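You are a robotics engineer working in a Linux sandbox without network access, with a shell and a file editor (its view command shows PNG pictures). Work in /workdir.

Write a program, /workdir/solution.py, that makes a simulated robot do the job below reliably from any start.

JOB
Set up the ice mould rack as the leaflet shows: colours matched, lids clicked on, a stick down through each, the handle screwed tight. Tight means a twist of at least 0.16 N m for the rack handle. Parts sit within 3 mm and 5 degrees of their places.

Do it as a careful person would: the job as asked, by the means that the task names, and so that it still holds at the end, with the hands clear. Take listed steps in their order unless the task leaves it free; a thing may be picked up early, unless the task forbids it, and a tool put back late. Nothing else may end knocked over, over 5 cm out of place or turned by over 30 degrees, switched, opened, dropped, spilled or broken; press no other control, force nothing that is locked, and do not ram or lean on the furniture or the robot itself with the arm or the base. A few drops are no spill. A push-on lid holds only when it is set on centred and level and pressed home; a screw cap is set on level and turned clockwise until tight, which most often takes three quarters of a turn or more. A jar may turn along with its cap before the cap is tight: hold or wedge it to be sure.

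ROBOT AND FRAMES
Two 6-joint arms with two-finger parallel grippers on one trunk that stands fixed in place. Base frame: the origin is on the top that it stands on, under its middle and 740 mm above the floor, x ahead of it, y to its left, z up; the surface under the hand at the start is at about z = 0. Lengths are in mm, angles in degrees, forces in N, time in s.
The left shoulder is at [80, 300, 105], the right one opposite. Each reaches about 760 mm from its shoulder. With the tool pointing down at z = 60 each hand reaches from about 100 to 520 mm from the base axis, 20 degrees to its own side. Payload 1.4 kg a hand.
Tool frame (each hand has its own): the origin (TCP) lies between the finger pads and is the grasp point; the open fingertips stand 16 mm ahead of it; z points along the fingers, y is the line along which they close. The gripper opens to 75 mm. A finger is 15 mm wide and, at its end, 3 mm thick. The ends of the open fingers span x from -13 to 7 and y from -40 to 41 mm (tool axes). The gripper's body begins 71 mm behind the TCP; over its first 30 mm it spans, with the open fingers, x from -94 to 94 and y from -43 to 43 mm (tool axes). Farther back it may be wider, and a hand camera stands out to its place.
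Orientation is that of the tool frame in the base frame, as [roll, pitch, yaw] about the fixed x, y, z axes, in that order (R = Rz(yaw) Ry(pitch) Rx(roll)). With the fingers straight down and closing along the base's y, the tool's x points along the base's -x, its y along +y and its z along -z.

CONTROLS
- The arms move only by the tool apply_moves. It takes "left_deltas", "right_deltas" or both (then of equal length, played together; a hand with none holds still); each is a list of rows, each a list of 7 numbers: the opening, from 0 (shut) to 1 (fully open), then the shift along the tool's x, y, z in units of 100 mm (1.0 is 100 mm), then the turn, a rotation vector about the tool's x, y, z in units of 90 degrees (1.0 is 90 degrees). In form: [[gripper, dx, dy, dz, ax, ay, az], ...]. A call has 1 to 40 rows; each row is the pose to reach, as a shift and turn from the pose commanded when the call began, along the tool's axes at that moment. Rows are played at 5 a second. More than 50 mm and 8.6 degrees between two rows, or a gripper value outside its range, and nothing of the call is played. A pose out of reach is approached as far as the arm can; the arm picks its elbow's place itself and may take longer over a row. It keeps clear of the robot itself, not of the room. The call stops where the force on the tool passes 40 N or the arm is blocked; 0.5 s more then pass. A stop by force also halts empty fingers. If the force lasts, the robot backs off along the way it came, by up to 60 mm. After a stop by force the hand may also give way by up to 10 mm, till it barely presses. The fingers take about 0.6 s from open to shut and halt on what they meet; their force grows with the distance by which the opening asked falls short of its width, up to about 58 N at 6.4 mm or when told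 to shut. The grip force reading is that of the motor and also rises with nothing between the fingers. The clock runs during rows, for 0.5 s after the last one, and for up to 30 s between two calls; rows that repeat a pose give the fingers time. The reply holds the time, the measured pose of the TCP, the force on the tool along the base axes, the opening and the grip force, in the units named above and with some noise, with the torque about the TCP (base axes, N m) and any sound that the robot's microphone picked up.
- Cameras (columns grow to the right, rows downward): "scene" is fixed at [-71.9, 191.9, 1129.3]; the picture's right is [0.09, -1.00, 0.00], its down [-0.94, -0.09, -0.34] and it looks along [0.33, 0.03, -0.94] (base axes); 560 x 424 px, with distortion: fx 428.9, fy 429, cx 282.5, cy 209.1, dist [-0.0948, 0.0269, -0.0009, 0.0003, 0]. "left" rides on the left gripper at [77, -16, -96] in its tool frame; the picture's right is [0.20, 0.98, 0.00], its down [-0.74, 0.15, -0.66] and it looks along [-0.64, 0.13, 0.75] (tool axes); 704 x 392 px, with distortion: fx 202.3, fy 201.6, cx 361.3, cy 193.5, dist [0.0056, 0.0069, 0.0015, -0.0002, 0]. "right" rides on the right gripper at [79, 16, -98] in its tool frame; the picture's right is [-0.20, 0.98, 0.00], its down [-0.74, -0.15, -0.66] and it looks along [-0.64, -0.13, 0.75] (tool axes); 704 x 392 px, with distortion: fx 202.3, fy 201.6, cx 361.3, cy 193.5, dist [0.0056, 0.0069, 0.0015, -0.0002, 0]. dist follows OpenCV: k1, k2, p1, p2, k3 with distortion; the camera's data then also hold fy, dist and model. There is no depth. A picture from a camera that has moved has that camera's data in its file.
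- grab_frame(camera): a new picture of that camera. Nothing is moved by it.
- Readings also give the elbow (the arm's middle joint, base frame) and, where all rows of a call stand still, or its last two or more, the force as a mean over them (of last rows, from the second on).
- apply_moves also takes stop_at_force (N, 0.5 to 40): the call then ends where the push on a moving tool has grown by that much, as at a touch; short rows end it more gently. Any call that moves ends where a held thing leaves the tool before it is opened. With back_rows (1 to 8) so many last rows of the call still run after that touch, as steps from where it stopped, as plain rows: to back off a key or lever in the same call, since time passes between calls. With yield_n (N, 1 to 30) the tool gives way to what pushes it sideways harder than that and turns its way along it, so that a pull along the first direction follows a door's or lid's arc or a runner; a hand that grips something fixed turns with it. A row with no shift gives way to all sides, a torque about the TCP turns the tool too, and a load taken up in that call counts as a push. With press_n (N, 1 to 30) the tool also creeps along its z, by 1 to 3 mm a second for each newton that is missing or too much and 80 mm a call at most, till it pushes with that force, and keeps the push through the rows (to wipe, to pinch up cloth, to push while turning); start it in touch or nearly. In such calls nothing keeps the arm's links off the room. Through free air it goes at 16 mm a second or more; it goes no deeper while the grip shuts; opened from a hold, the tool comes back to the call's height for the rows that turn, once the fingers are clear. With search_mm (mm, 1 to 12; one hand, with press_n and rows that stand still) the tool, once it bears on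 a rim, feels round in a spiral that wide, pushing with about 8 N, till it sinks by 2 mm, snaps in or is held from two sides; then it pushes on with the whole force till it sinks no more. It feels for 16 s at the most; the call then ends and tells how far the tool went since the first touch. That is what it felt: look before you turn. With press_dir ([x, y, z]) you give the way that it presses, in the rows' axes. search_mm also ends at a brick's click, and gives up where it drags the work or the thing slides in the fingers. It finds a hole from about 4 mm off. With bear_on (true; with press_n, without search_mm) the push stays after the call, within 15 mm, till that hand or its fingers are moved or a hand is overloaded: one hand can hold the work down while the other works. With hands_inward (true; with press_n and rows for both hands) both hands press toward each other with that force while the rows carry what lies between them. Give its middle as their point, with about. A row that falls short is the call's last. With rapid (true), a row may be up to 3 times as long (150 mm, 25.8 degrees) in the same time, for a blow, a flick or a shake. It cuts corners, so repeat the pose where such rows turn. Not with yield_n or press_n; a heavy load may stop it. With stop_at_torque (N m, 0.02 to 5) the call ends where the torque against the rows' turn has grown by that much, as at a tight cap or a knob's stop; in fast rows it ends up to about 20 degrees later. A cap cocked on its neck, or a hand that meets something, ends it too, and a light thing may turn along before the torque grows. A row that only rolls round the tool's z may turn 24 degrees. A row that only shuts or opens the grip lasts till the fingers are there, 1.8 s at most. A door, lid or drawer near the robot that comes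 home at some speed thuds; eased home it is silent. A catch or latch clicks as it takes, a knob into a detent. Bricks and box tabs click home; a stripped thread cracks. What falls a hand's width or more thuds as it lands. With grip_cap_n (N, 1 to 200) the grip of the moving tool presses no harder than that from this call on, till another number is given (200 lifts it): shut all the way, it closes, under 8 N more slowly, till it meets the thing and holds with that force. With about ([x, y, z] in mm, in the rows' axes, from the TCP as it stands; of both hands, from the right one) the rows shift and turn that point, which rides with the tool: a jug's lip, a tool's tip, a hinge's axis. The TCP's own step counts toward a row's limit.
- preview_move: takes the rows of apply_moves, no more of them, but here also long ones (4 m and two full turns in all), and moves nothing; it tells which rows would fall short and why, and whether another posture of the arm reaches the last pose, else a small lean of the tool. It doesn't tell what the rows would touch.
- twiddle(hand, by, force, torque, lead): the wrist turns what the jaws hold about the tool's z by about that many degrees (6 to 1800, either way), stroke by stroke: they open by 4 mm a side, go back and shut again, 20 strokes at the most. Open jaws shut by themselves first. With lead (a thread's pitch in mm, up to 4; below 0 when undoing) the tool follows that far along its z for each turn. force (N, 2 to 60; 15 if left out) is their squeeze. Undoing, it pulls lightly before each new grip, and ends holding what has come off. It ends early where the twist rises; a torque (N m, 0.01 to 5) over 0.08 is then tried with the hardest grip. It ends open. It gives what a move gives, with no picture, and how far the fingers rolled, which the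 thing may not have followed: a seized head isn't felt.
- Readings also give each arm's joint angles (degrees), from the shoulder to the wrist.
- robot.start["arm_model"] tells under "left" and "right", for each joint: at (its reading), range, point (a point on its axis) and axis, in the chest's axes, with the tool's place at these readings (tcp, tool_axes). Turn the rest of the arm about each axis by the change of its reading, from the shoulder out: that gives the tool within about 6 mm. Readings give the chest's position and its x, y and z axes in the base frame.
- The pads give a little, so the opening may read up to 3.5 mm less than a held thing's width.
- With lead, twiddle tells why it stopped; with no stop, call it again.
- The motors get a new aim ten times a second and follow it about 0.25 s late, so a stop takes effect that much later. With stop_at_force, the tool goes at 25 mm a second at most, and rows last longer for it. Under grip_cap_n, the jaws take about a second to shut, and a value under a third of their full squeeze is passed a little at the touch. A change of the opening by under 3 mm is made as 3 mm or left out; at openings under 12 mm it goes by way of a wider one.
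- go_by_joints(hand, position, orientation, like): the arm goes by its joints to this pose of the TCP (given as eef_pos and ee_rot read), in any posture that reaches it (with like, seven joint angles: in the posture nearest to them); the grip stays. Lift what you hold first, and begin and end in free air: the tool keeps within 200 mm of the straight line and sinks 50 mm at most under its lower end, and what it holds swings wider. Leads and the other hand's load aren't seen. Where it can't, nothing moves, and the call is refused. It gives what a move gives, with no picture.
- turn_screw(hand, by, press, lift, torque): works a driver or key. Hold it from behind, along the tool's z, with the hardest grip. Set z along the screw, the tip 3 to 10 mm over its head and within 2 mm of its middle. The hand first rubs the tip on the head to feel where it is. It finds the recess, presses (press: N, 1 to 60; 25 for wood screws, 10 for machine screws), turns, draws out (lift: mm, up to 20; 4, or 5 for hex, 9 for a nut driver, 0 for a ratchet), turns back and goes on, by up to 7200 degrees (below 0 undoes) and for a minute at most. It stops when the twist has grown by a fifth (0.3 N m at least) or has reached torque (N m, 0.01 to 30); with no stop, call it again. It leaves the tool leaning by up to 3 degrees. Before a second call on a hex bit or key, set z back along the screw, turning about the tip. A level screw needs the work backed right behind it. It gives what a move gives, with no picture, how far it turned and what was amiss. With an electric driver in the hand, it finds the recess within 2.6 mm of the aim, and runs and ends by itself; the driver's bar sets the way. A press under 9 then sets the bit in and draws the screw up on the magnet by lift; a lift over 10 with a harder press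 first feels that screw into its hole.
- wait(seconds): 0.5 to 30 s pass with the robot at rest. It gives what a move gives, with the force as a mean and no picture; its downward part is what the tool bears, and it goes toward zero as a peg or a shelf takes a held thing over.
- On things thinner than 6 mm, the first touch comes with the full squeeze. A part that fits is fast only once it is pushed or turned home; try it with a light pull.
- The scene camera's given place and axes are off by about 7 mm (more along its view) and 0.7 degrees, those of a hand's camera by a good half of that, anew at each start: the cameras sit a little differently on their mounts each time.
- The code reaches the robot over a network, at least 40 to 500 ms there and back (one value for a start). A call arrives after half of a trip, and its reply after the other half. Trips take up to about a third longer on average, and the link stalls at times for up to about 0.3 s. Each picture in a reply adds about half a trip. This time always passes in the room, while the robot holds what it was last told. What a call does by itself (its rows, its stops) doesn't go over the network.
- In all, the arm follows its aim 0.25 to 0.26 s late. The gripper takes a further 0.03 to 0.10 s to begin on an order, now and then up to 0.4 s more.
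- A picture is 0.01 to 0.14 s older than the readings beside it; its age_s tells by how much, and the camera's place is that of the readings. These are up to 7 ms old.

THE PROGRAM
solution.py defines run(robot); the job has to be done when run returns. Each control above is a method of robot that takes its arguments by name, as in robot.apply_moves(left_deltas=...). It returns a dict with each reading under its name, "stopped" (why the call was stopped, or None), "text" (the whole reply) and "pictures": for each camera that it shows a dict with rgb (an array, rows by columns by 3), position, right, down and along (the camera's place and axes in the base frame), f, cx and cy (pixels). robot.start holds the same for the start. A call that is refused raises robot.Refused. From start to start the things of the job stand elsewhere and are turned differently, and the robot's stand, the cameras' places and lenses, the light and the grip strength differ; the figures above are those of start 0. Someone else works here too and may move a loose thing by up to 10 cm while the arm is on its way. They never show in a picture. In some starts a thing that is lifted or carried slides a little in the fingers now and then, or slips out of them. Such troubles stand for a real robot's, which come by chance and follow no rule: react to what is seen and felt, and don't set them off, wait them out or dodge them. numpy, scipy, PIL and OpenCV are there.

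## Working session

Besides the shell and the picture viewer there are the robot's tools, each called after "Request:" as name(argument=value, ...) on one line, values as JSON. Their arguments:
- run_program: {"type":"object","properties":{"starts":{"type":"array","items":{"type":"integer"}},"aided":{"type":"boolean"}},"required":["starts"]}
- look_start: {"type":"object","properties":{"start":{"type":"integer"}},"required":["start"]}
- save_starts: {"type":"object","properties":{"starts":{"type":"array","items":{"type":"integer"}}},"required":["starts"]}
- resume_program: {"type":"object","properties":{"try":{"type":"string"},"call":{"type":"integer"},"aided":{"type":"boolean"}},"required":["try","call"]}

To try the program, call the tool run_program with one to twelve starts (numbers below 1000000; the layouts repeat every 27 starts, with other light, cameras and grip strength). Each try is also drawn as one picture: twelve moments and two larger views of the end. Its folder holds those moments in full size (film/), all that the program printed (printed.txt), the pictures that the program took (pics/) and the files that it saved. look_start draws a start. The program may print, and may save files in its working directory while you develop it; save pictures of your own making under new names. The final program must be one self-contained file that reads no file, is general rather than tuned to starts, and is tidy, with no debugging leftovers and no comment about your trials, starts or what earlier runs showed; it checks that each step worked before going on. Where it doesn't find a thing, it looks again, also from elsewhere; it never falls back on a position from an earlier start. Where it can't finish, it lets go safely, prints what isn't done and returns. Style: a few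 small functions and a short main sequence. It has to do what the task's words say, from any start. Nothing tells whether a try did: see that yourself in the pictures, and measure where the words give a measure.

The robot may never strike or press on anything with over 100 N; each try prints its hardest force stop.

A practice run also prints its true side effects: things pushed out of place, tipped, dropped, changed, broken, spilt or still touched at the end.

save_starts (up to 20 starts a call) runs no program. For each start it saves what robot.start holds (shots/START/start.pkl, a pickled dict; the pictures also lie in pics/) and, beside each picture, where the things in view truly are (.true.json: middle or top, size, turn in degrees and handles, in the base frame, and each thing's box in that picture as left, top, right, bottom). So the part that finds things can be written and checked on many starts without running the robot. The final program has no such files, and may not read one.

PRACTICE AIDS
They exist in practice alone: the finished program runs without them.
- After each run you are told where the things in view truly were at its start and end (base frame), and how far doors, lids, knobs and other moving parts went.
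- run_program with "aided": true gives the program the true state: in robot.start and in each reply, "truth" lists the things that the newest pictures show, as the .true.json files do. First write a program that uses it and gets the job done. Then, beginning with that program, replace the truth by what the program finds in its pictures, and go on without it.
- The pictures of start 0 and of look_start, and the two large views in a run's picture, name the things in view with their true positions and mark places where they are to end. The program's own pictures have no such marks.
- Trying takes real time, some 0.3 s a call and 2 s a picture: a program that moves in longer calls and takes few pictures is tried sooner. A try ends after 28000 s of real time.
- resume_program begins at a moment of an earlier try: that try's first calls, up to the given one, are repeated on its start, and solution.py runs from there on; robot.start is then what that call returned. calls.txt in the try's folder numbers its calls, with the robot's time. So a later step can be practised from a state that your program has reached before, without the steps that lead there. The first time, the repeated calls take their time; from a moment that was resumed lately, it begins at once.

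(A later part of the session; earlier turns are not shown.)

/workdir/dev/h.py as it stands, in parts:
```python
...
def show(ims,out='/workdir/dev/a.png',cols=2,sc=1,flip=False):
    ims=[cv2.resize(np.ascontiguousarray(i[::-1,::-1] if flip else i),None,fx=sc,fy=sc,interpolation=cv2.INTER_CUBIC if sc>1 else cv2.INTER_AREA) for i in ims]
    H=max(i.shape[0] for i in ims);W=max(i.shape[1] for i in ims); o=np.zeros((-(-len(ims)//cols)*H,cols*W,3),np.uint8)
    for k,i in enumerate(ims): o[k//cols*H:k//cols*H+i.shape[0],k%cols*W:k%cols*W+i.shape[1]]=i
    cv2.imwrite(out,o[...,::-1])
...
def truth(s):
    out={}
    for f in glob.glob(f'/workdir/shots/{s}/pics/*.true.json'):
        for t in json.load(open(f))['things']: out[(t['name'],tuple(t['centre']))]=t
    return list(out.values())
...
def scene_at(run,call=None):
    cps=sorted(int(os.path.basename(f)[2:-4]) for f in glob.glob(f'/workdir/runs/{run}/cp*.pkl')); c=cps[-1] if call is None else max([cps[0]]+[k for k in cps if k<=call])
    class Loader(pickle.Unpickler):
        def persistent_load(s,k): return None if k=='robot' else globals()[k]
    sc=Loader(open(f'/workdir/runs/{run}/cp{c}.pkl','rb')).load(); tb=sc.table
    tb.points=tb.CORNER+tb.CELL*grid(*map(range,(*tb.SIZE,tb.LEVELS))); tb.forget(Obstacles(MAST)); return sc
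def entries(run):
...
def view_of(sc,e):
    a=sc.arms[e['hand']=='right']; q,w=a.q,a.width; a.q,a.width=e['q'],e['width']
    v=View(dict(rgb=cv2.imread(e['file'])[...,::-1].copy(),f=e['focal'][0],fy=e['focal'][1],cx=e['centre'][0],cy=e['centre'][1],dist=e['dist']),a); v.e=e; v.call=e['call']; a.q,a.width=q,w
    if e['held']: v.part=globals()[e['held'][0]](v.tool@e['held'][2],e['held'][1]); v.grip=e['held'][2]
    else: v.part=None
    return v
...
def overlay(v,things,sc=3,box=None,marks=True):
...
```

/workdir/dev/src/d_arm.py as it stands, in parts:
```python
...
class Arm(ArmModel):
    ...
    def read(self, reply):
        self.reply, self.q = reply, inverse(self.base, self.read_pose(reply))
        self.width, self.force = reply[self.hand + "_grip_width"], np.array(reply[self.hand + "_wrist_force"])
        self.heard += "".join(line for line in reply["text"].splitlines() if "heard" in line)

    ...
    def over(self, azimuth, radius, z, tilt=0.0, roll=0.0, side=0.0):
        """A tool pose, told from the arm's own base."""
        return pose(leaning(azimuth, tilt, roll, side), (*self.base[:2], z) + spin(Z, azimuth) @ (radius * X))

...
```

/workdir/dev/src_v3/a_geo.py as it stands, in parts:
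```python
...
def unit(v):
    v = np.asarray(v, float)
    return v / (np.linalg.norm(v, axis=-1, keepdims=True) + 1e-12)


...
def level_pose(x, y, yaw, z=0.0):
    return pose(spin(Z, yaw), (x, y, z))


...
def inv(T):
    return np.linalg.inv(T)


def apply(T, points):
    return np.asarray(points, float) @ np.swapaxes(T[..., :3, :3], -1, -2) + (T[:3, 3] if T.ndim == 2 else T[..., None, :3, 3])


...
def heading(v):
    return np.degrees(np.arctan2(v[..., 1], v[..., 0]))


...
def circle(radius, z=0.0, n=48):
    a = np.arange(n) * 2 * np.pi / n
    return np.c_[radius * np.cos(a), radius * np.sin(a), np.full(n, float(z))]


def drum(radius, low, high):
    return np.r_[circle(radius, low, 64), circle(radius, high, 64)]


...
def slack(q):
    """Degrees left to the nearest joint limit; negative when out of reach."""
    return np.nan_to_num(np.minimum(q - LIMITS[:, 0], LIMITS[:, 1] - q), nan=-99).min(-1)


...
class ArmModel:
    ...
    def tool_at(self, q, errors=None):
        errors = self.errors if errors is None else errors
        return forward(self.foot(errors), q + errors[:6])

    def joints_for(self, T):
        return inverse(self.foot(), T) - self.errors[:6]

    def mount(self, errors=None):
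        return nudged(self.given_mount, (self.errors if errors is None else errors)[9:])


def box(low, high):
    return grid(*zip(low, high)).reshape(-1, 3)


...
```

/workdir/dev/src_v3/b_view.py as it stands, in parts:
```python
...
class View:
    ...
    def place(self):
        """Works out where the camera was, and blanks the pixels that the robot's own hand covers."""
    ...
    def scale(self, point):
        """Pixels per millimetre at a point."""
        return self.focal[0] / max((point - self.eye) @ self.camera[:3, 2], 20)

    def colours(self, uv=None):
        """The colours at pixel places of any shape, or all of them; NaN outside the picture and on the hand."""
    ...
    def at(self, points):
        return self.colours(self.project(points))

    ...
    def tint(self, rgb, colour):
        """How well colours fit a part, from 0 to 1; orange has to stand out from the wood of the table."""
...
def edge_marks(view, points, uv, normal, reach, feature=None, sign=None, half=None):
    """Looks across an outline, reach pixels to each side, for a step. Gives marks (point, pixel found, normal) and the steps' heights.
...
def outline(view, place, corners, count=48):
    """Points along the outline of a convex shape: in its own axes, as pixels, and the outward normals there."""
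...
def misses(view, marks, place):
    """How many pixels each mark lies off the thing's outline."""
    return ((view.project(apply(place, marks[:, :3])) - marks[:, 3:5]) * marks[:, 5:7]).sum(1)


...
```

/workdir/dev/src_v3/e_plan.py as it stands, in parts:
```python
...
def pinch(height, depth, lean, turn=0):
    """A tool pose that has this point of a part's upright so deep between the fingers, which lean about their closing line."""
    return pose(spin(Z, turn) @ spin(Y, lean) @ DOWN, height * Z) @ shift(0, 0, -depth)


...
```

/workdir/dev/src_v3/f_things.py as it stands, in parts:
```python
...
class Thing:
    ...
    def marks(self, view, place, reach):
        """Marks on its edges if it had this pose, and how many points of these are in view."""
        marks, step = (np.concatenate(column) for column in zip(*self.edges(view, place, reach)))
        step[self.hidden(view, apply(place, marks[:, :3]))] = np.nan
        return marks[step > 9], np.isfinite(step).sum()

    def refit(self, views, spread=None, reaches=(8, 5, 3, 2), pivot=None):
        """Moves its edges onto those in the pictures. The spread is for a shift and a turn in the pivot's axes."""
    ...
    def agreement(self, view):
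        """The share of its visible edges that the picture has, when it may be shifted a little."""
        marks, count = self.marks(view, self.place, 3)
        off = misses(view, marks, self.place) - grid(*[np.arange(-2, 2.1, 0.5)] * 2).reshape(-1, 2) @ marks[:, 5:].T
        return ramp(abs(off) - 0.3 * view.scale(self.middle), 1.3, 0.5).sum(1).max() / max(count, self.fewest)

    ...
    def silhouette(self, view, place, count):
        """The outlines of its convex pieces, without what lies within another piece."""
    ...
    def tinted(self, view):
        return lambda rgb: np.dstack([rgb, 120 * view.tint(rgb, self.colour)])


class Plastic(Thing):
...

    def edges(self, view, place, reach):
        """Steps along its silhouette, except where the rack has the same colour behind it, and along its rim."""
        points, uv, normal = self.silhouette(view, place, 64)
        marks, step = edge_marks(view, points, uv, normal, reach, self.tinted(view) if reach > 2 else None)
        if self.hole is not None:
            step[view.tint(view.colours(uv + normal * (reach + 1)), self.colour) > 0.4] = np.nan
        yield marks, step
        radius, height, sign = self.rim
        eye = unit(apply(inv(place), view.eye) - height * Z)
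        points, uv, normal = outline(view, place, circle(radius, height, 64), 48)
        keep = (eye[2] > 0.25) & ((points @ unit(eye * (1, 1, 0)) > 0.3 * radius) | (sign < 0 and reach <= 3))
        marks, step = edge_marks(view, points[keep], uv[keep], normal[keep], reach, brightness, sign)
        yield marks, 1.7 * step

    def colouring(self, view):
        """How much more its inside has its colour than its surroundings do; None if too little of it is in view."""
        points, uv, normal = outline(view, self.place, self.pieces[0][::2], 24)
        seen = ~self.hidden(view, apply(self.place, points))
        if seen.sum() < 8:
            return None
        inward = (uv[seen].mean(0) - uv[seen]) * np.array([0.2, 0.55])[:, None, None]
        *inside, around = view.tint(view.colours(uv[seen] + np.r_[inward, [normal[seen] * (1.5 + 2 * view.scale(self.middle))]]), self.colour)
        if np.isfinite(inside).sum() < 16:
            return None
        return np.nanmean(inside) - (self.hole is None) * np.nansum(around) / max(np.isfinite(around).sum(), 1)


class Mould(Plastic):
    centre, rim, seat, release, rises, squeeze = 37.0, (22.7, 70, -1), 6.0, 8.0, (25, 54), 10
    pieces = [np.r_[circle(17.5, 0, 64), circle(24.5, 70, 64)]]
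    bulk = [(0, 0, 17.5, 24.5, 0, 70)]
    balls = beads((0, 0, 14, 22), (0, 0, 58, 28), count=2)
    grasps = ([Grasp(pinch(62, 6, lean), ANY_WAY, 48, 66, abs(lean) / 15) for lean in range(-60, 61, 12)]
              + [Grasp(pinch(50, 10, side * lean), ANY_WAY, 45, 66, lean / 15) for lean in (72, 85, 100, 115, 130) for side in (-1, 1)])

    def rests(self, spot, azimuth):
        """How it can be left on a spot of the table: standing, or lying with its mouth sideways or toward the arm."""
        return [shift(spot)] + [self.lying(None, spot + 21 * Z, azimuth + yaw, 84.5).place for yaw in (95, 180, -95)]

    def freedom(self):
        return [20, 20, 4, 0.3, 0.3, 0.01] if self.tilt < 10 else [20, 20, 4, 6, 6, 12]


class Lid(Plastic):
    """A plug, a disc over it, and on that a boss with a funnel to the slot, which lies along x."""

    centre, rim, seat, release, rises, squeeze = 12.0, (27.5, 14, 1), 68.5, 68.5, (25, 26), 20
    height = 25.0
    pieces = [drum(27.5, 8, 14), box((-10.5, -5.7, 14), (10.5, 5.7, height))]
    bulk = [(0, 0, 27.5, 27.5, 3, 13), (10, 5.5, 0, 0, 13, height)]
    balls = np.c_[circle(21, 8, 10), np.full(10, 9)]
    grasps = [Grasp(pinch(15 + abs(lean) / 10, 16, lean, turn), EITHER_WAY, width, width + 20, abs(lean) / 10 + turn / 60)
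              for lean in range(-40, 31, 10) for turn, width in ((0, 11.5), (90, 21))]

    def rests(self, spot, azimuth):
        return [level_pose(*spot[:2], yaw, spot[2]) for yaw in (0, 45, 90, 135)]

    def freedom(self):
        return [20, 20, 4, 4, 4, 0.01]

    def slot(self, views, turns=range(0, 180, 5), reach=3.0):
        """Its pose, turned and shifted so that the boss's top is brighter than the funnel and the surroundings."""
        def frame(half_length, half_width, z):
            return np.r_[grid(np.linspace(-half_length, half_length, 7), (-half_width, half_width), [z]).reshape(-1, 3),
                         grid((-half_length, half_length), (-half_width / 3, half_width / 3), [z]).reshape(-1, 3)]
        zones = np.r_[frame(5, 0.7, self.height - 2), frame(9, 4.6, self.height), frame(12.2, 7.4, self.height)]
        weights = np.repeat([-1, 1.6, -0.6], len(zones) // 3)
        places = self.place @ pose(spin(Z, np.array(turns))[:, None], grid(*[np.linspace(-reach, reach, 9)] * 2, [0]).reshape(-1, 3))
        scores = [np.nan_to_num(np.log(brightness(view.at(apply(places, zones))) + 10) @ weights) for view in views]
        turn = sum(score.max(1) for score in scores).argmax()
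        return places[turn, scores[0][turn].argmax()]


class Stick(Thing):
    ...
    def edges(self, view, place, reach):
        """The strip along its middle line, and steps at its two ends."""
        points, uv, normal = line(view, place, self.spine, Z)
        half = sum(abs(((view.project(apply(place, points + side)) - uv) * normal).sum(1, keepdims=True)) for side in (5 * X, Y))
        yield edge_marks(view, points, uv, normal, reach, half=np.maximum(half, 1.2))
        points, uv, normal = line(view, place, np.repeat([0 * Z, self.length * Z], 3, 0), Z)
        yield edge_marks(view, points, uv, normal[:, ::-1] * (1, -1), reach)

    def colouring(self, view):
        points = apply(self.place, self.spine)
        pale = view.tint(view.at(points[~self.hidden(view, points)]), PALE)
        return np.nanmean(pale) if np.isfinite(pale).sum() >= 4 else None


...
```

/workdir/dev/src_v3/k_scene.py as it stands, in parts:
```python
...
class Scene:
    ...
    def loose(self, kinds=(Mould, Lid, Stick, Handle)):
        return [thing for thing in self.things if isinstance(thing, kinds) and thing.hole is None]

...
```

View /workdir/dev/a.png

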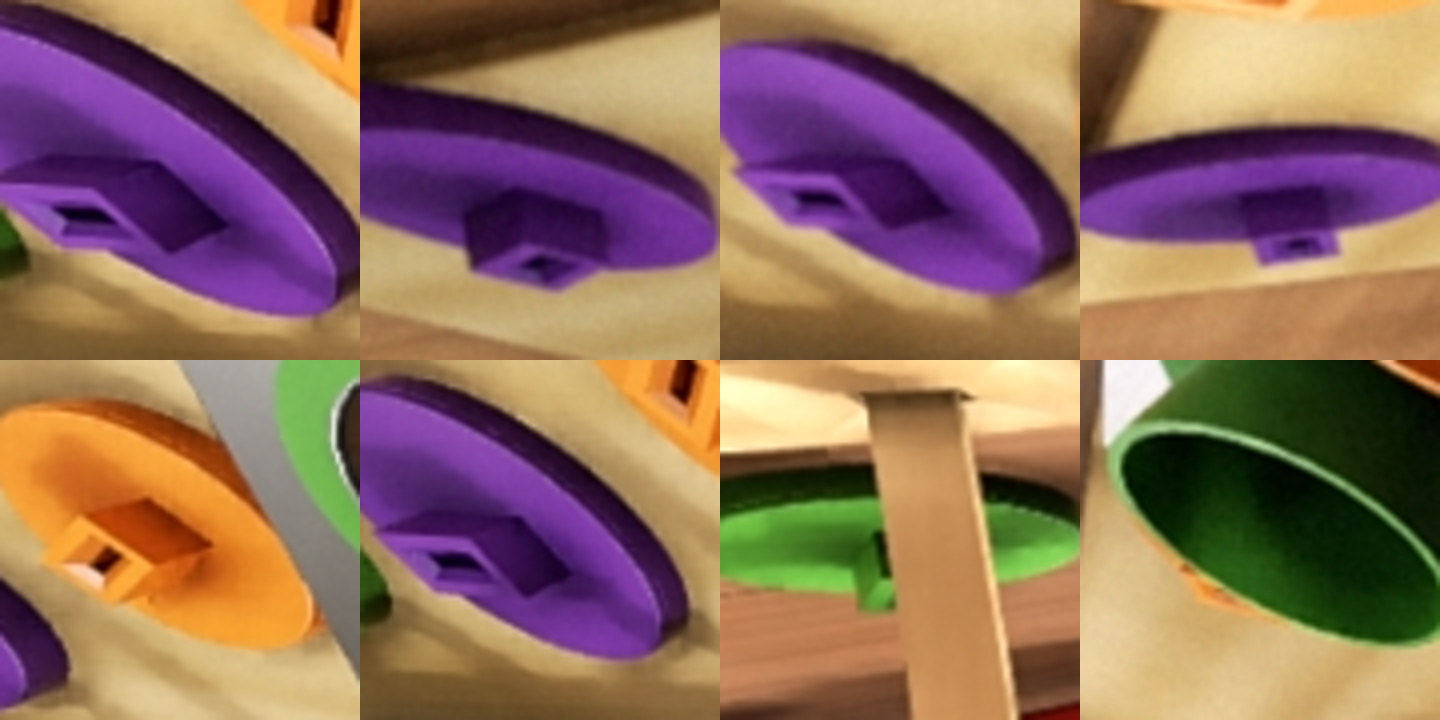

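```bash
cd /workdir/dev; cat > t40.py <<'E'
from h import *
from scipy.optimize import least_squares
data=[]
for s in (0,1,3,6):
    run=f'016_start{s}'; sc=scene_at(run,0); E=entries(run); T=[t for t in truth(s) if t['name'].endswith('lid') and t['tilt']<1]
    for e in E:
        if e['call']<30 or e['call']>200: continue
        v=None
        for t in T:
            l=Lid(level_pose(*t['centre'][:2],t['yaw'],t['centre'][2]-12.5),['purple','orange','green'].index(t['name'].split()[0]))
            a=sc.arms[e['hand']=='right']; cam=a.tool_at(e['q'])@a.mount(); d=cam[:3,3]-l.middle
            if np.linalg.norm(d)>300 or -unit(d)@cam[:3,2]<0.6: continue
            v=v or view_of(sc,e)
            if np.isfinite(v.at(l.middle+circle(30,n=12))).all(): data.append((v,l,t))
print(len(data), data[0][2])
P=np.array([27.5,5,13,10.5,5.7,25.])
def setp(P):
    Lid.pieces=[drum(P[0],P[1],P[2]),box((-P[3],-P[4],P[2]),(P[3],P[4],P[5]))]; Lid.rim=(P[0],P[2],1)
def warp(p,P,Q,boss):
    if boss: return np.c_[p[:,0]*Q[3]/P[3],p[:,1]*Q[4]/P[4],np.full(len(p),Q[5])]
    return np.c_[p[:,:2]*Q[0]/P[0],Q[1]+(p[:,2]-P[1])*(Q[2]-Q[1])/(P[2]-P[1])]
for it in range(4):
    setp(P); M=[]
    for v,l,t in data:
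        l.refit([v],[4,4,.01,.01,.01,.01],(4,3,2) if it==0 else (2,))
        m=l.marks(v,l.place,2)[0]; m=m[m[:,2]<P[2]+.1]
        if l.agreement(v)<0.6: continue
        p,uv,n=outline(v,l.place,box((-P[3],-P[4],P[5]),(P[3],P[4],P[5]+.001)),24); b,st=edge_marks(v,p,uv,n,2); b=b[st>9]
        M.append((v,l,m,b))
    def res(Q):
        out=[]
        for v,l,m,b in M:
            mm=np.r_[np.c_[warp(m[:,:3],P,Q,0),m[:,3:]],np.c_[warp(b[:,:3],P,Q,1),b[:,3:]]]; r=misses(v,mm,l.place); N=mm[:,5:]; w=np.ones(len(r))
            for _ in range(3): d=np.linalg.lstsq(N*w[:,None],r*w,rcond=None)[0]; w=1/np.sqrt(1+((r-N@d)/.5)**2)
            out.append(r-N@d)
        return np.r_[np.concatenate(out),(Q[5]-25)*100]
    o=least_squares(res,P,loss='cauchy',f_scale=.5,diff_step=1e-3,max_nfev=8); P=o.x; print(len(M),P,np.median(abs(o.fun)))
setp(P)
show([overlay(v,[l],5,(l.middle,90,80),False) for v,l,_,_ in sorted(M,key=lambda m:-m[0].scale(m[1].middle))[:24:4]],cols=3)
E
time python3 t40.py
```

```text
20 {'name': 'purple mould lid', 'centre': [224.0, -41.0, 21.0], 'size': [56.0, 56.0, 25.0], 'yaw': 102.0, 'tilt': 0, 'foot_top_z': [8.0, 33.0]}
19 [27.2   0.44 10.91  9.99  5.77 25.  ] 0.300199161100392
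19 [27.24 -0.3  10.6  10.04  5.88 25.  ] 0.2906801080874892
19 [27.26 -0.4  10.55 10.06  5.9  25.  ] 0.29159744732630644
19 [27.27 -0.4  10.55 10.06  5.91 25.  ] 0.28913747375106297
real	0m3.077s
user	0m3.974s
sys	0m0.136s
```

View /workdir/dev/a.png

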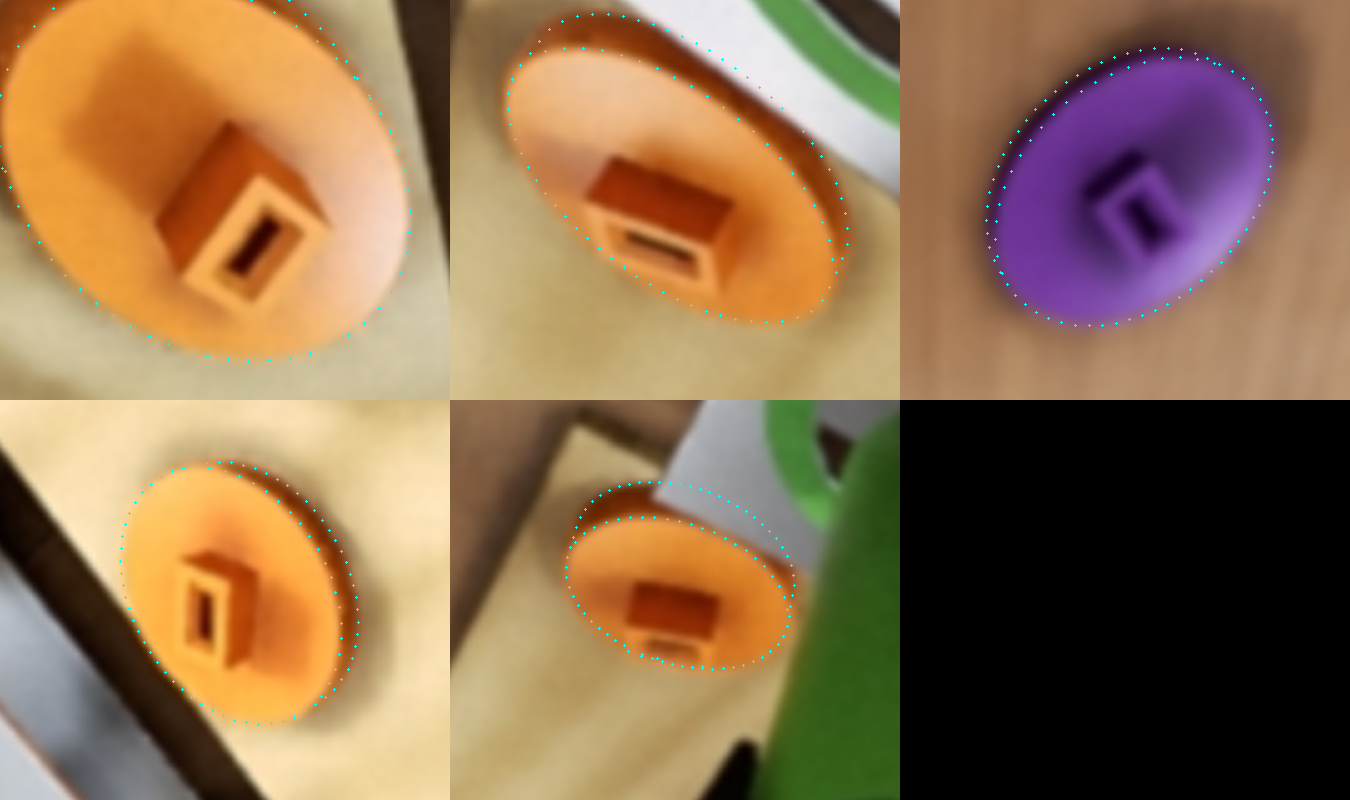

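```bash
cd /workdir/dev; cat > t41.py <<'E'
from h import *
from scipy.optimize import least_squares
data=[]
for s in (0,1,3,6):
    run=f'016_start{s}'; sc=scene_at(run,0); E=entries(run); T=[t for t in truth(s) if t['name'].endswith('mould') and t['tilt']<1]
    print([(t['centre'],t['size'],t['tilt'],t['foot_top_z']) for t in truth(s) if t['name'].endswith('mould')][:6])
    for e in E:
        if e['call']<30 or e['call']>200 or e['held']: continue
        v=None
        for t in T:
            l=Mould(level_pose(*t['centre'][:2],0,t['foot_top_z'][0]),['purple','orange','green'].index(t['name'].split()[0]))
            a=sc.arms[e['hand']=='right']; cam=a.tool_at(e['q'])@a.mount(); d=cam[:3,3]-l.middle
            if np.linalg.norm(d)>300 or -unit(d)@cam[:3,2]<0.6: continue
            v=v or view_of(sc,e)
            if np.isfinite(v.at(l.middle+circle(30,n=12))).all(): data.append((v,l,t))
print(len(data))
P=np.array([17.5,24.5,22.7,70.])
def setp(P):
    Mould.pieces=[np.r_[circle(P[0],0,64),circle(P[1],P[3],64)]]; Mould.rim=(P[2],P[3],-1)
def warp(p,P,Q,rim):
    f=p[:,2:]/P[3]
    return np.c_[p[:,:2]*(Q[2]/P[2] if rim else (Q[0]+f*(Q[1]-Q[0]))/(P[0]+f*(P[1]-P[0]))),f*Q[3]]
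for it in range(4):
    setp(P); M=[]
    for v,l,t in data:
        l.refit([v],[4,4,.01,.01,.01,.01],(4,3,2) if it==0 else (2,))
        if l.agreement(v)<0.6: continue
        m,b=[m[st>9] for m,st in l.edges(v,l.place,2)]
        M.append((v,l,m,b))
    def res(Q):
        out=[]
        for v,l,m,b in M:
            mm=np.r_[np.c_[warp(m[:,:3],P,Q,0),m[:,3:]],np.c_[warp(b[:,:3],P,Q,1),b[:,3:]]]; r=misses(v,mm,l.place); N=mm[:,5:]; w=np.ones(len(r))
            for _ in range(3): d=np.linalg.lstsq(N*w[:,None],r*w,rcond=None)[0]; w=1/np.sqrt(1+((r-N@d)/.5)**2)
            out.append(r-N@d)
        return np.concatenate(out)
    o=least_squares(res,P,loss='cauchy',f_scale=.5,diff_step=1e-3,max_nfev=8); P=o.x; print(len(M),P,np.median(abs(o.fun)))
setp(P)
show([overlay(v,[l],4,(l.middle,120,120),False) for v,l,_,_ in sorted(M,key=lambda m:-m[0].scale(m[1].middle))[:18:3]],cols=3)
E
time python3 t41.py
```

```text
[([323.0, 515.0, 43.0], [49.0, 49.0, 70.0], 0, [8.0, 78.0]), ([403.0, 586.0, 43.0], [49.0, 49.0, 70.0], 0, [8.0, 78.0]), ([57.0, 478.0, 35.0], [49.0, 49.0, 70.0], 0, [0.0, 70.0]), ([317.0, 441.0, 43.0], [49.0, 49.0, 70.0], 0, [8.0, 78.0]), ([165.0, 375.0, 21.0], [49.0, 49.0, 70.0], 85, [-12.0, 54.0]), ([558.0, 547.0, 35.0], [49.0, 49.0, 70.0], 0, [0.0, 70.0])]
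[([320.0, 502.0, 43.0], [49.0, 49.0, 70.0], 0, [8.0, 78.0]), ([238.0, 445.0, 43.0], [49.0, 49.0, 70.0], 0, [8.0, 78.0]), ([410.0, 571.0, 43.0], [49.0, 49.0, 70.0], 0, [8.0, 78.0]), ([133.0, 516.0, 35.0], [49.0, 49.0, 70.0], 0, [0.0, 70.0]), ([149.0, 129.0, 35.0], [49.0, 49.0, 70.0], 0, [0.0, 70.0]), ([467.0, 482.0, 21.0], [49.0, 49.0, 70.0], 85, [-15.0, 58.0])]
[([323.0, 415.0, 43.0], [49.0, 49.0, 70.0], 0, [8.0, 78.0]), ([61.0, 449.0, 35.0], [49.0, 49.0, 70.0], 0, [0.0, 70.0]), ([367.0, 518.0, 43.0], [49.0, 49.0, 70.0], 0, [8.0, 78.0]), ([267.0, 582.0, 21.0], [49.0, 49.0, 70.0], 85, [-12.0, 54.0]), ([488.0, 407.0, 21.0], [49.0, 49.0, 70.0], 85, [-17.0, 58.0]), ([251.0, 384.0, 43.0], [49.0, 49.0, 70.0], 0, [8.0, 78.0])]
[([323.0, 215.0, 43.0], [49.0, 49.0, 70.0], 0, [8.0, 78.0]), ([146.0, 136.0, 21.0], [49.0, 49.0, 70.0], 85, [-11.0, 53.0]), ([48.0, 110.0, 35.0], [49.0, 49.0, 70.0], 0, [0.0, 70.0]), ([403.0, 295.0, 43.0], [49.0, 49.0, 70.0], 0, [8.0, 78.0]), ([443.0, 13.0, 35.0], [49.0, 49.0, 70.0], 0, [0.0, 70.0]), ([411.0, 141.0, 43.0], [49.0, 49.0, 70.0], 0, [8.0, 78.0])]
92
54 [17.87 23.15 22.89 70.97] 0.35331669546418276
45 [17.86 22.93 22.84 71.22] 0.3354544222783771
44 [17.82 22.9  22.81 71.31] 0.3377758325651483
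45 [17.81 22.89 22.81 71.35] 0.3446423057012903
real	0m5.475s
user	0m5.459s
sys	0m0.247s
```

View /workdir/dev/a.png

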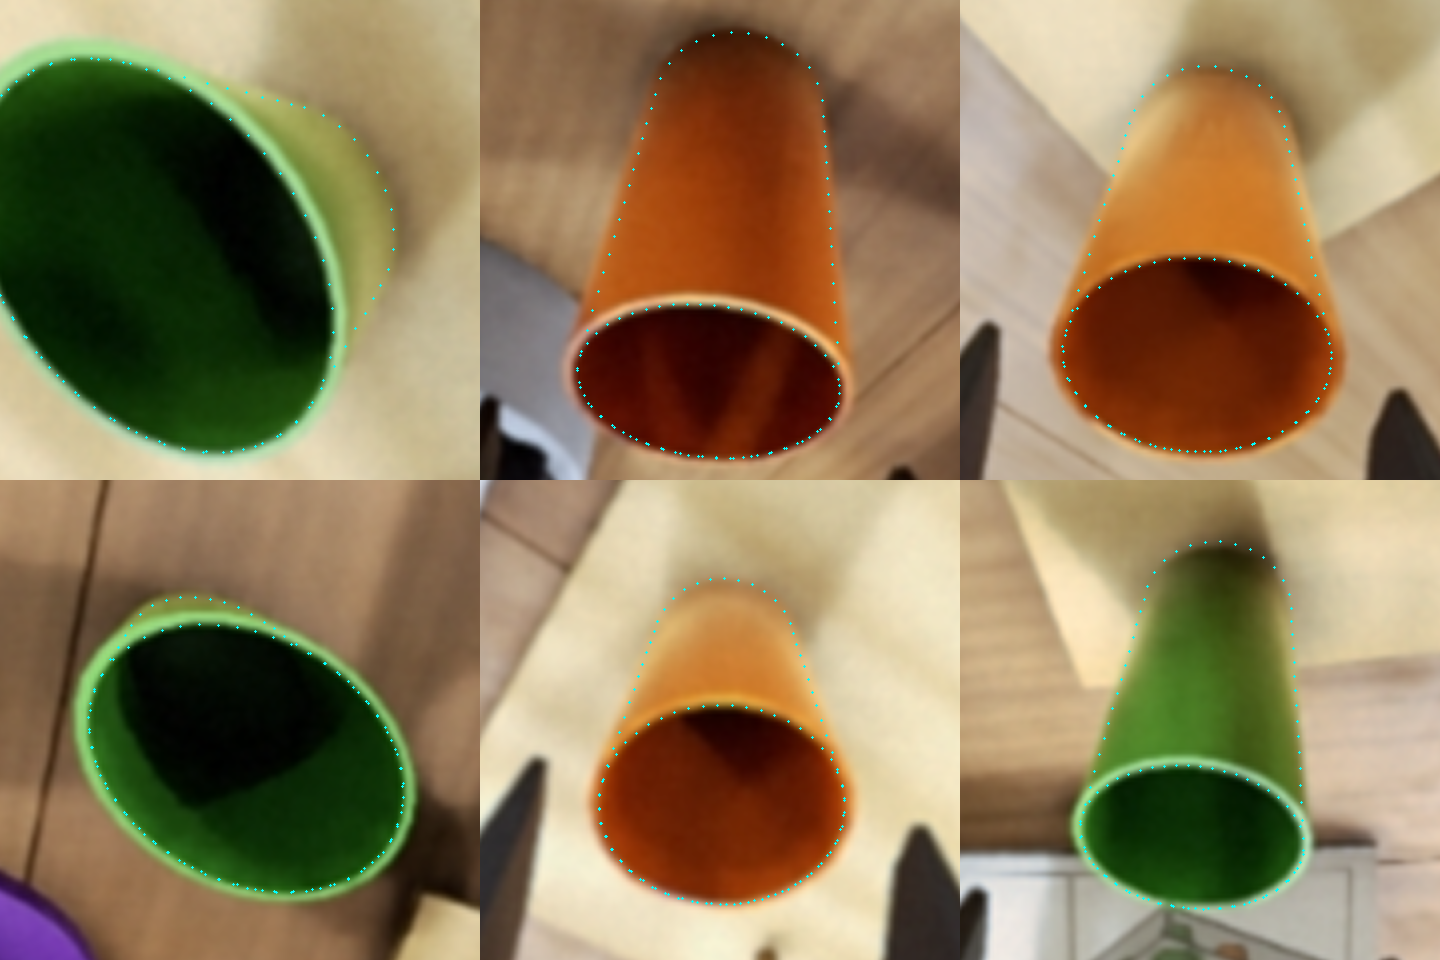

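```bash
cd /workdir/dev; python3 - <<'E'
s=open('src/f_things.py').read()
a=s.index('    def edges(self, view, place, reach):\n        """Steps along its silhouette, except'); b=s.index('    def colouring(self, view):\n        """How much more')
s=s[:a]+'''    def edges(self, view, place, reach):
        """Steps along its rim, and along its silhouette except where the rim or the rack's colour would mislead."""
        radius, height, sign = self.rim
        eye = unit(apply(inv(place), view.eye) - height * Z)
        all_round = sign < 0 and reach <= 3 and eye[2] > 0.25
        points, uv, normal = self.silhouette(view, place, 64)
        marks, step = edge_marks(view, points, uv, normal, reach, self.tinted(view) if reach > 2 else None)
        if self.hole is not None:
            step[view.tint(view.colours(uv + normal * (reach + 1)), self.colour) > 0.4] = np.nan
        yield marks, np.where(all_round & (points[:, 2] > height - 8), np.nan, step)
        points, uv, normal = outline(view, place, circle(radius, height, 64), 48)
        keep = all_round | (eye[2] > 0.25) & (points @ unit(eye * (1, 1, 0)) > 0.3 * radius)
        marks, step = edge_marks(view, points[keep], uv[keep], normal[keep], reach, brightness, sign)
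        yield marks, 1.7 * step

'''+s[b:]
s=s.replace('''    """A plug, a disc over it, and on that a boss with a funnel to the slot, which lies along x."""''','''    """A cap, and on it a boss with a funnel to the slot, which lies along x."""''')
s=s.replace("12.0, (27.5, 14, 1), 68.5","10.0, (27.3, 11, 1), 68.5").replace("[drum(27.5, 8, 14), box((-10.5, -5.7, 14), (10.5, 5.7, height))]","[drum(27.3, 0, 11), box((-10, -5.8, 11), (10, 5.8, height))]")
s=s.replace("[(0, 0, 27.5, 27.5, 3, 13), (10, 5.5, 0, 0, 13, height)]","[(0, 0, 27.3, 27.3, 0, 11), (10, 5.8, 0, 0, 11, height)]").replace("np.c_[circle(21, 8, 10), np.full(10, 9)]","np.c_[circle(22, 6, 12), np.full(12, 8)]")
open('src/f_things.py','w').write(s)
E
sed -i 's/P=np.array(\[17.5,24.5,22.7,70.\])/P=np.array([17.5,24.5,22.7,70.]); Mould.rim=(22.7,70,-1)/' t41.py; python3 t41.py | tail -4
```

```text
54 [17.52 23.98 22.84 71.37] 0.328499034241199
58 [17.6  23.66 22.83 71.56] 0.38279567502127854
58 [17.53 23.63 22.81 71.67] 0.3933000624200821
58 [17.55 23.58 22.81 71.66] 0.39433780733809887
```

View /workdir/dev/a.png

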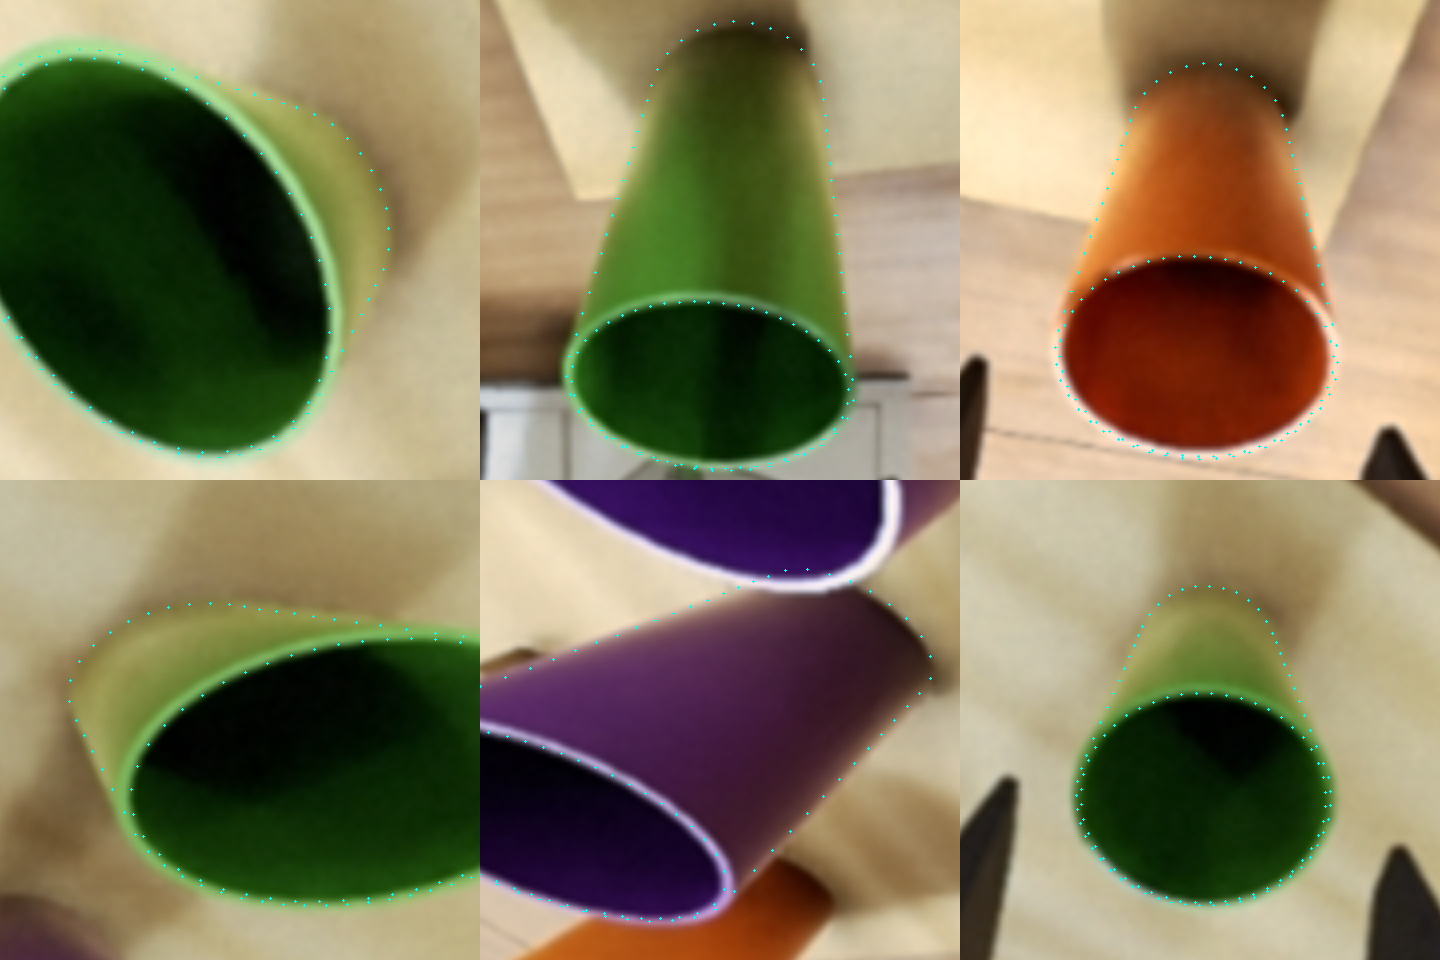

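```bash
cd /workdir/dev; cat > t42.py <<'E'
from h import *
from collections import Counter
c=Counter()
for s in range(27):
    for t in truth(s): c[(t['name'],tuple(t.get('size',())))]+=1
for k,v in c.most_common(): print(v,k)
a=scene_at('016_start0').arms[0]; a.errors=np.zeros(15)
for z in (150,160,170):
  print(z,[(r,next((t for t in range(0,60,2) if slack(a.joints_for(a.over(0,r,z,t)))>2),None)) for r in range(160,520,40)])
for s in (0,1,3,6):
    sc=scene_at(f'016_start{s}',0); P,S=sc.fixed[-1]; print(s,apply(inv(sc.rack.place),P[:3,3]),heading(P[:3,0])-heading(sc.rack.place[:3,0]),S[1], [(h.middle,h.tilt,heading(h.place[:3,2]),h.score) for h in sc.loose(Handle)])
E
python3 t42.py; tail -3 ../runs/016_start1/out.txt | cut -c1-100; grep -a PLACED ../runs/016_start1/out.txt | cut -c1-100; ls ../runs/016_start1 | head -30
```

```text
160 ('lolly stick', (10.0, 2.0, 114.0))
54 ('green ice mould', (49.0, 49.0, 70.0))
53 ('purple ice mould', (49.0, 49.0, 70.0))
53 ('purple mould lid', (56.0, 56.0, 25.0))
52 ('orange ice mould', (49.0, 49.0, 70.0))
33 ('orange mould lid', (56.0, 56.0, 25.0))
27 ('ice mould rack', (236.0, 166.0, 62.0))
150 [(160, 0), (200, 0), (240, 0), (280, 0), (320, 0), (360, 4), (400, 8), (440, 14), (480, 20)]
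160 [(160, 0), (200, 0), (240, 0), (280, 0), (320, 2), (360, 6), (400, 10), (440, 14), (480, 20)]
170 [(160, 4), (200, 0), (240, 0), (280, 2), (320, 4), (360, 8), (400, 12), (440, 16), (480, 22)]
0 [219.2    6.17   0.  ] 0.9219371785437758 220.0 [(array([252.79, 737.8 ,  15.04]), np.float64(86.83041881689046), np.float64(26.493521289856076), np.float64(0.6928227573942549))]
1 [215.7   13.18   0.  ] -3.02802642140663 220.0 [(array([300.13, 362.26,  22.82]), np.float64(87.25574435264514), np.float64(-128.1678224122772), np.float64(0.5015433895953517))]
3 [223.45  68.56   0.  ] -0.3691546615094283 240.0 [(array([449.27, 229.95,  19.36]), np.float64(83.79739936631425), np.float64(3.6769182063443986), np.float64(0.46626629474007786))]
6 [222.78  12.85   0.  ] -5.065298764649231 215.0 [(array([307.66, 138.72,  23.43]), np.float64(87.50245885704015), np.float64(-32.37249274569085), np.float64(0.7034302802244717))]
    raise Trouble(f"not all {kind.__name__.lower()}s are in the rack")
<run_path>.Trouble: not all lids are in the rack

[99 208 28] PLACED orange mould 3 [ 0.3  0.5 -1.  -0.4  0.3  0. ] 0.82
[121 243 31] PLACED purple mould 0 [ 1.2  0.2 -0.9 -0.7  0.9  0. ] 0.90
[139 271 34] PLACED purple mould 1 [ 0.3 -0.2 -0.8 -0.3  0.2  0. ] 0.89
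[157 298 37] PLACED green mould 5 [0.6 0.7 0.4 0.1 0.3 0. ] 0.88
[178 332 39] PLACED orange mould 2 [ 0.4 -0.4 -2.1 -0.5  0.1 -0. ] 0.86
[221 426 54] PLACED green mould 4 [ 0.9 -0.4 -0.6  0.4  0.   0. ] 0.94
calls.txt
cp101.pkl
cp121.pkl
cp123.pkl
cp139.pkl
cp141.pkl
cp157.pkl
cp159.pkl
cp178.pkl
cp180.pkl
cp200.pkl
cp203.pkl
cp221.pkl
cp224.pkl
cp247.pkl
cp263.pkl
cp280.pkl
cp295.pkl
cp310.pkl
cp325.pkl
cp78.pkl
cp81.pkl
cp99.pkl
film
film.png
out.txt
pics
printed.txt
solution.py
views.pkl
```

```bash
cd /workdir/dev; python3 - <<'E'
s=open('src/f_things.py').read()
s=s.replace("37.0, (22.7, 70, -1)","37.0, (22.8, 70, -1)").replace("[np.r_[circle(17.5, 0, 64), circle(24.5, 70, 64)]]","[np.r_[circle(17.5, -1, 64), circle(24, 70, 64)]]")
s=s.replace("pinch(15 + abs(lean) / 10, 16, lean, turn)","pinch(11 + abs(lean) / 10, 16, lean, turn)").replace("((0, 11.5), (90, 21))","((0, 11.5), (90, 20))")
open('src/f_things.py','w').write(s)
E
(python3 t32.py 0 1 2 3 4 5 6 7 8 9 10 11 12 13 > o1.txt &  python3 t32.py 14 15 16 17 18 19 20 21 22 23 24 25 26 > o2.txt; wait); cat o1.txt o2.txt | cut -c1-230
```

```text
0 12s l2:0/0 l0:0/0 l3:0/0 l1:12/0 l4:36/1 l-:100/8 l5:48/3 | l1:0/3 l0:0/3 l3:0/3 | l0:10/3 l1:10/3 l5:20/1 l2:10/2 l4:20/1 r3:50/2 |
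1 15s l3:0/0 l1:0/0 l0:0/0 l5:0/0 l2:12/0 l-:100/4 r4:48/3 | l3:0/3 l1:0/3 r-:0/4 l2:0/4 | l1:10/3 l5:10/1 l2:20/3 l0:10/3 l4:20/1 r3:40/2 |
2 9s l3:0/0 l0:0/0 l2:12/0 l5:0/0 l1:0/0 l4:0/1 | l1:0/3 l0:10/3 l3:0/4 | l0:10/3 l1:10/3 l5:20/1 l2:10/2 l4:20/1 r3:50/2 |
3 12s l2:0/0 l1:0/0 l5:0/0 l0:0/0 l3:48/4 l-:72/6 l4:48/4 | l0:20/4 l3:0/4 r1:30/5 | l2:20/1 l0:30/2 l4:20/1 r5:20/1 r3:30/1 r1:40/2 |
4 13s l2:0/0 l3:0/0 l1:0/0 l5:0/0 l0:24/1 l-:85/5 l4:48/4 | l0:10/4 l2:0/4 l3:0/4 l1:10/5 | l1:10/3 l4:20/1 l2:30/2 l0:10/3 l3:30/2 r5:30/1 |
5 9s l3:0/0 l0:0/0 l4:0/0 l1:0/0 l2:12/0 l5:0/0 | l1:0/3 l3:10/4 l0:0/7 | l0:10/3 l1:10/3 l5:20/1 l2:10/2 l4:20/1 r3:50/2 |
6 14s l1:0/0 l2:12/0 r4:24/1 l5:24/1 r3:0/1 r-:60/4 r0:12/0 | r3:0/3 r2:10/4 r0:10/4 r1:10/3 | r5:10/1 r3:10/1 r4:20/1 r2:20/1 r1:10/2 r0:20/1 |
7 9s l3:0/0 l2:0/0 l4:0/0 l0:0/0 l5:0/0 | l2:0/3 l0:20/4 l3:0/4 r1:30/5 | l2:20/1 l0:30/2 l4:20/1 r5:20/1 r3:30/1 r1:40/2 |
8 10s l2:0/0 l5:0/0 l0:0/0 l1:0/0 l4:24/2Rr NOWAY[[473.0, 396.0, 34.0]] | l0:0/3 l1:0/3 l3:0/4 | r1:60/3 l0:10/3 l5:10/1 l4:20/1 l2:10/2 r3:40/2 |
9 10s l0:0/0 l1:0/0 l4:0/0 l5:0/0 l2:24/1 l3:0/0 | l1:0/3 l0:0/3 r-:10/4 l3:0/4 | l0:10/3 l1:10/3 l5:20/1 l2:10/2 l4:20/1 r3:50/2 |
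10 9s l2:0/0 l1:0/0 l3:0/0 l0:0/0 l5:0/0 l4:0/1 | l0:20/4 l1:10/5 l3:0/5 | l2:20/1 l0:30/2 l4:20/1 r5:20/1 r3:30/1 r1:40/2 |
11 14s l2:0/0 l0:0/0 l1:0/0 l5:0/0 l-:100/5 l4:48/4 | l0:0/3 l3:0/3 l2:0/5 r-:20/3 l1:0/5 | r1:50/2 l0:10/3 l4:10/1 l5:10/1 l2:20/1 r3:30/1 |
12 12s l3:0/0 l4:0/1 l2:0/0 l1:0/0 l5:0/0 l0:24/1 | l1:20/4 r-:0/4 l0:0/5 r-:20/4 l3:0/4 | l1:20/2 l2:20/1 l0:30/2 r5:20/1 r3:30/1 r4:30/2 |
13 8s l3:0/0 l5:0/0 l1:0/0 l2:24/1 l4:0/0 l0:0/0 | l0:0/3 l1:0/3 r3:40/5 | r1:60/3 l0:10/3 l5:10/1 l4:20/1 l2:10/2 r3:40/2 |
14 13s l3:0/0 l0:0/0 l1:24/1 l-:85/4 l5:48/3 NOWAY[[148.0, 296.0, 21.0]] | l0:20/4 r3:20/5 r1:30/5 r2:30/6 | l0:30/2 l2:30/1 r4:20/1 l1:40/2 r5:20/1 r3:20/1 |
15 8s l4:0/0 l1:0/0 l0:0/0 l2:0/0 l3:48/4 l5:48/3 | l1:0/3 l3:0/3 l0:0/5 | l0:10/3 l1:10/3 l5:20/1 l2:10/2 l4:20/1 r3:50/2 |
16 14s l4:0/0 l0:0/0 l5:0/0 l2:0/0 l1:48/2 l-:72/5 l3:48/3 | l1:0/3 l0:20/5 r-:10/2 l3:0/4 | l1:10/3 l0:10/3 l5:10/1 l2:20/3 l4:20/1 r3:50/2 |
17 8s l4:0/0 l0:0/0 l1:0/0 l2:24/1 l3:0/1 l5:60/9 | l0:0/3 l3:0/3 l1:0/4 | l1:10/4 l0:10/3 l5:10/1 l2:20/3 l4:20/1 r3:50/2 |
18 9s l3:60/5 l4:0/0 l5:0/0 l1:0/0 l2:0/0 l0:0/0 | l1:0/3 l0:0/3 l2:0/6 | l2:10/3 l1:10/3 l4:20/1 l0:10/2 l5:20/1 r3:40/2 |
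19 8s l2:0/0 l1:0/0 l5:0/0 l0:0/0 l4:12/0 l3:0/0 | l3:0/3 l1:0/3 l0:10/5 | l1:10/3 l0:10/3 l5:10/1 l2:20/3 l4:20/1 r3:50/2 |
20 8s l3:0/0 l2:0/0 l5:0/0 l4:0/0 l1:0/0 l0:0/0 | l3:0/3 l0:0/3 l1:0/3 | l0:10/3 l1:10/3 l5:20/1 l2:10/2 l4:20/1 r3:40/2 |
21 16s l5:0/0 l1:0/0 l4:0/0 l2:0/0 l-:85/3 l3:48/4 l-:85/6 l0:48/4 | l1:0/3 l0:10/5 l2:20/8 | l0:10/3 l2:10/2 l1:10/3 l5:20/1 l4:20/1 r3:50/2 |
22 9s l3:0/0 l4:0/0 l1:0/0 l0:0/0 l5:0/0 l2:0/1 | l3:0/3 l1:10/4 l0:20/5 | r1:50/3 l0:10/3 l4:20/1 l5:20/1 l2:30/2 r3:40/2 |
23 10s l2:0/0 l1:0/0 l3:0/0 l0:24/1 l4:0/0 l5:24/2 | l1:0/3 l3:0/4 r-:20/4 l0:0/4 | l0:10/3 l1:10/3 l5:20/1 l2:10/2 l4:20/1 r3:50/2 |
24 11s l3:0/0 l5:0/0 l0:0/0 l1:0/0 l2:0/0 l-:100/5 l4:48/4 | l1:0/3 l0:10/4 l3:10/5 | r1:60/3 l0:10/3 l2:20/2 l5:10/1 l4:20/1 r3:50/2 |
25 8s l3:0/0 l0:0/0 l1:0/0 l2:0/0 l5:0/0 l4:0/0 | l0:0/3 l1:0/3 l3:20/5 | l0:10/3 l1:10/3 l5:20/1 l2:10/2 l4:20/1 r3:50/2 |
26 12s l5:0/0 l0:0/0 l1:0/0 l2:0/0 l3:0/0 l-:85/6 l4:48/4 | l0:0/3 l3:0/3 l1:0/4 | l0:10/3 l1:10/3 l5:20/1 l2:10/2 l4:20/1 r3:50/2 |
```

```bash
cd /workdir/dev; python3 - <<'E'
from h import *
for s in (8,14):
    print(s,[(t['name'][:8],t['centre'],t['yaw'],t['tilt']) for t in truth(s) if 'stick' not in t['name']])
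ims=[]
for s in (8,14):
    im=cv2.imread(f'/workdir/shots/{s}/pics/000_scene.png')[...,::-1]; ims.append(cv2.resize(im[60:330,40:400],None,fx=2,fy=2,interpolation=cv2.INTER_CUBIC))
    im=cv2.imread(f'/workdir/shots/{s}/pics/000_left.png')[...,::-1]; ims.append(im[::-1,::-1])
show(ims,cols=2)
E
```

```text
8 [('ice moul', [282.0, 248.0, 31.0], -87.0, 0), ('purple i', [323.0, 515.0, 43.0], -90.0, 0), ('purple i', [342.0, 431.0, 43.0], 139.0, 0), ('orange i', [239.0, 427.0, 43.0], -28.0, 0), ('orange i', [473.0, 396.0, 34.0], 63.0, 54), ('green ic', [512.0, 536.0, 35.0], -92.0, 0), ('green ic', [136.0, 648.0, 35.0], 19.0, 0), ('purple m', [184.0, -91.0, 18.0], 18.0, 11), ('purple m', [323.0, -15.0, 21.0], -90.0, 0), ('orange m', [102.0, 110.0, 13.0], 8.0, 0)]
14 [('ice moul', [287.0, 103.0, 31.0], -88.0, 0), ('purple i', [323.0, 365.0, 43.0], -90.0, 0), ('purple i', [539.0, 407.0, 35.0], -55.0, 0), ('orange i', [90.0, 481.0, 35.0], -29.0, 0), ('green ic', [381.0, 172.0, 21.0], 17.0, 85), ('green ic', [148.0, 296.0, 21.0], 92.0, 85), ('purple m', [475.0, -241.0, 13.0], 82.0, 0), ('purple m', [323.0, -165.0, 21.0], -90.0, 0), ('orange m', [318.0, -251.0, 21.0], -48.0, 0), ('orange m', [526.0, -160.0, 13.0], 180.0, 0)]
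```

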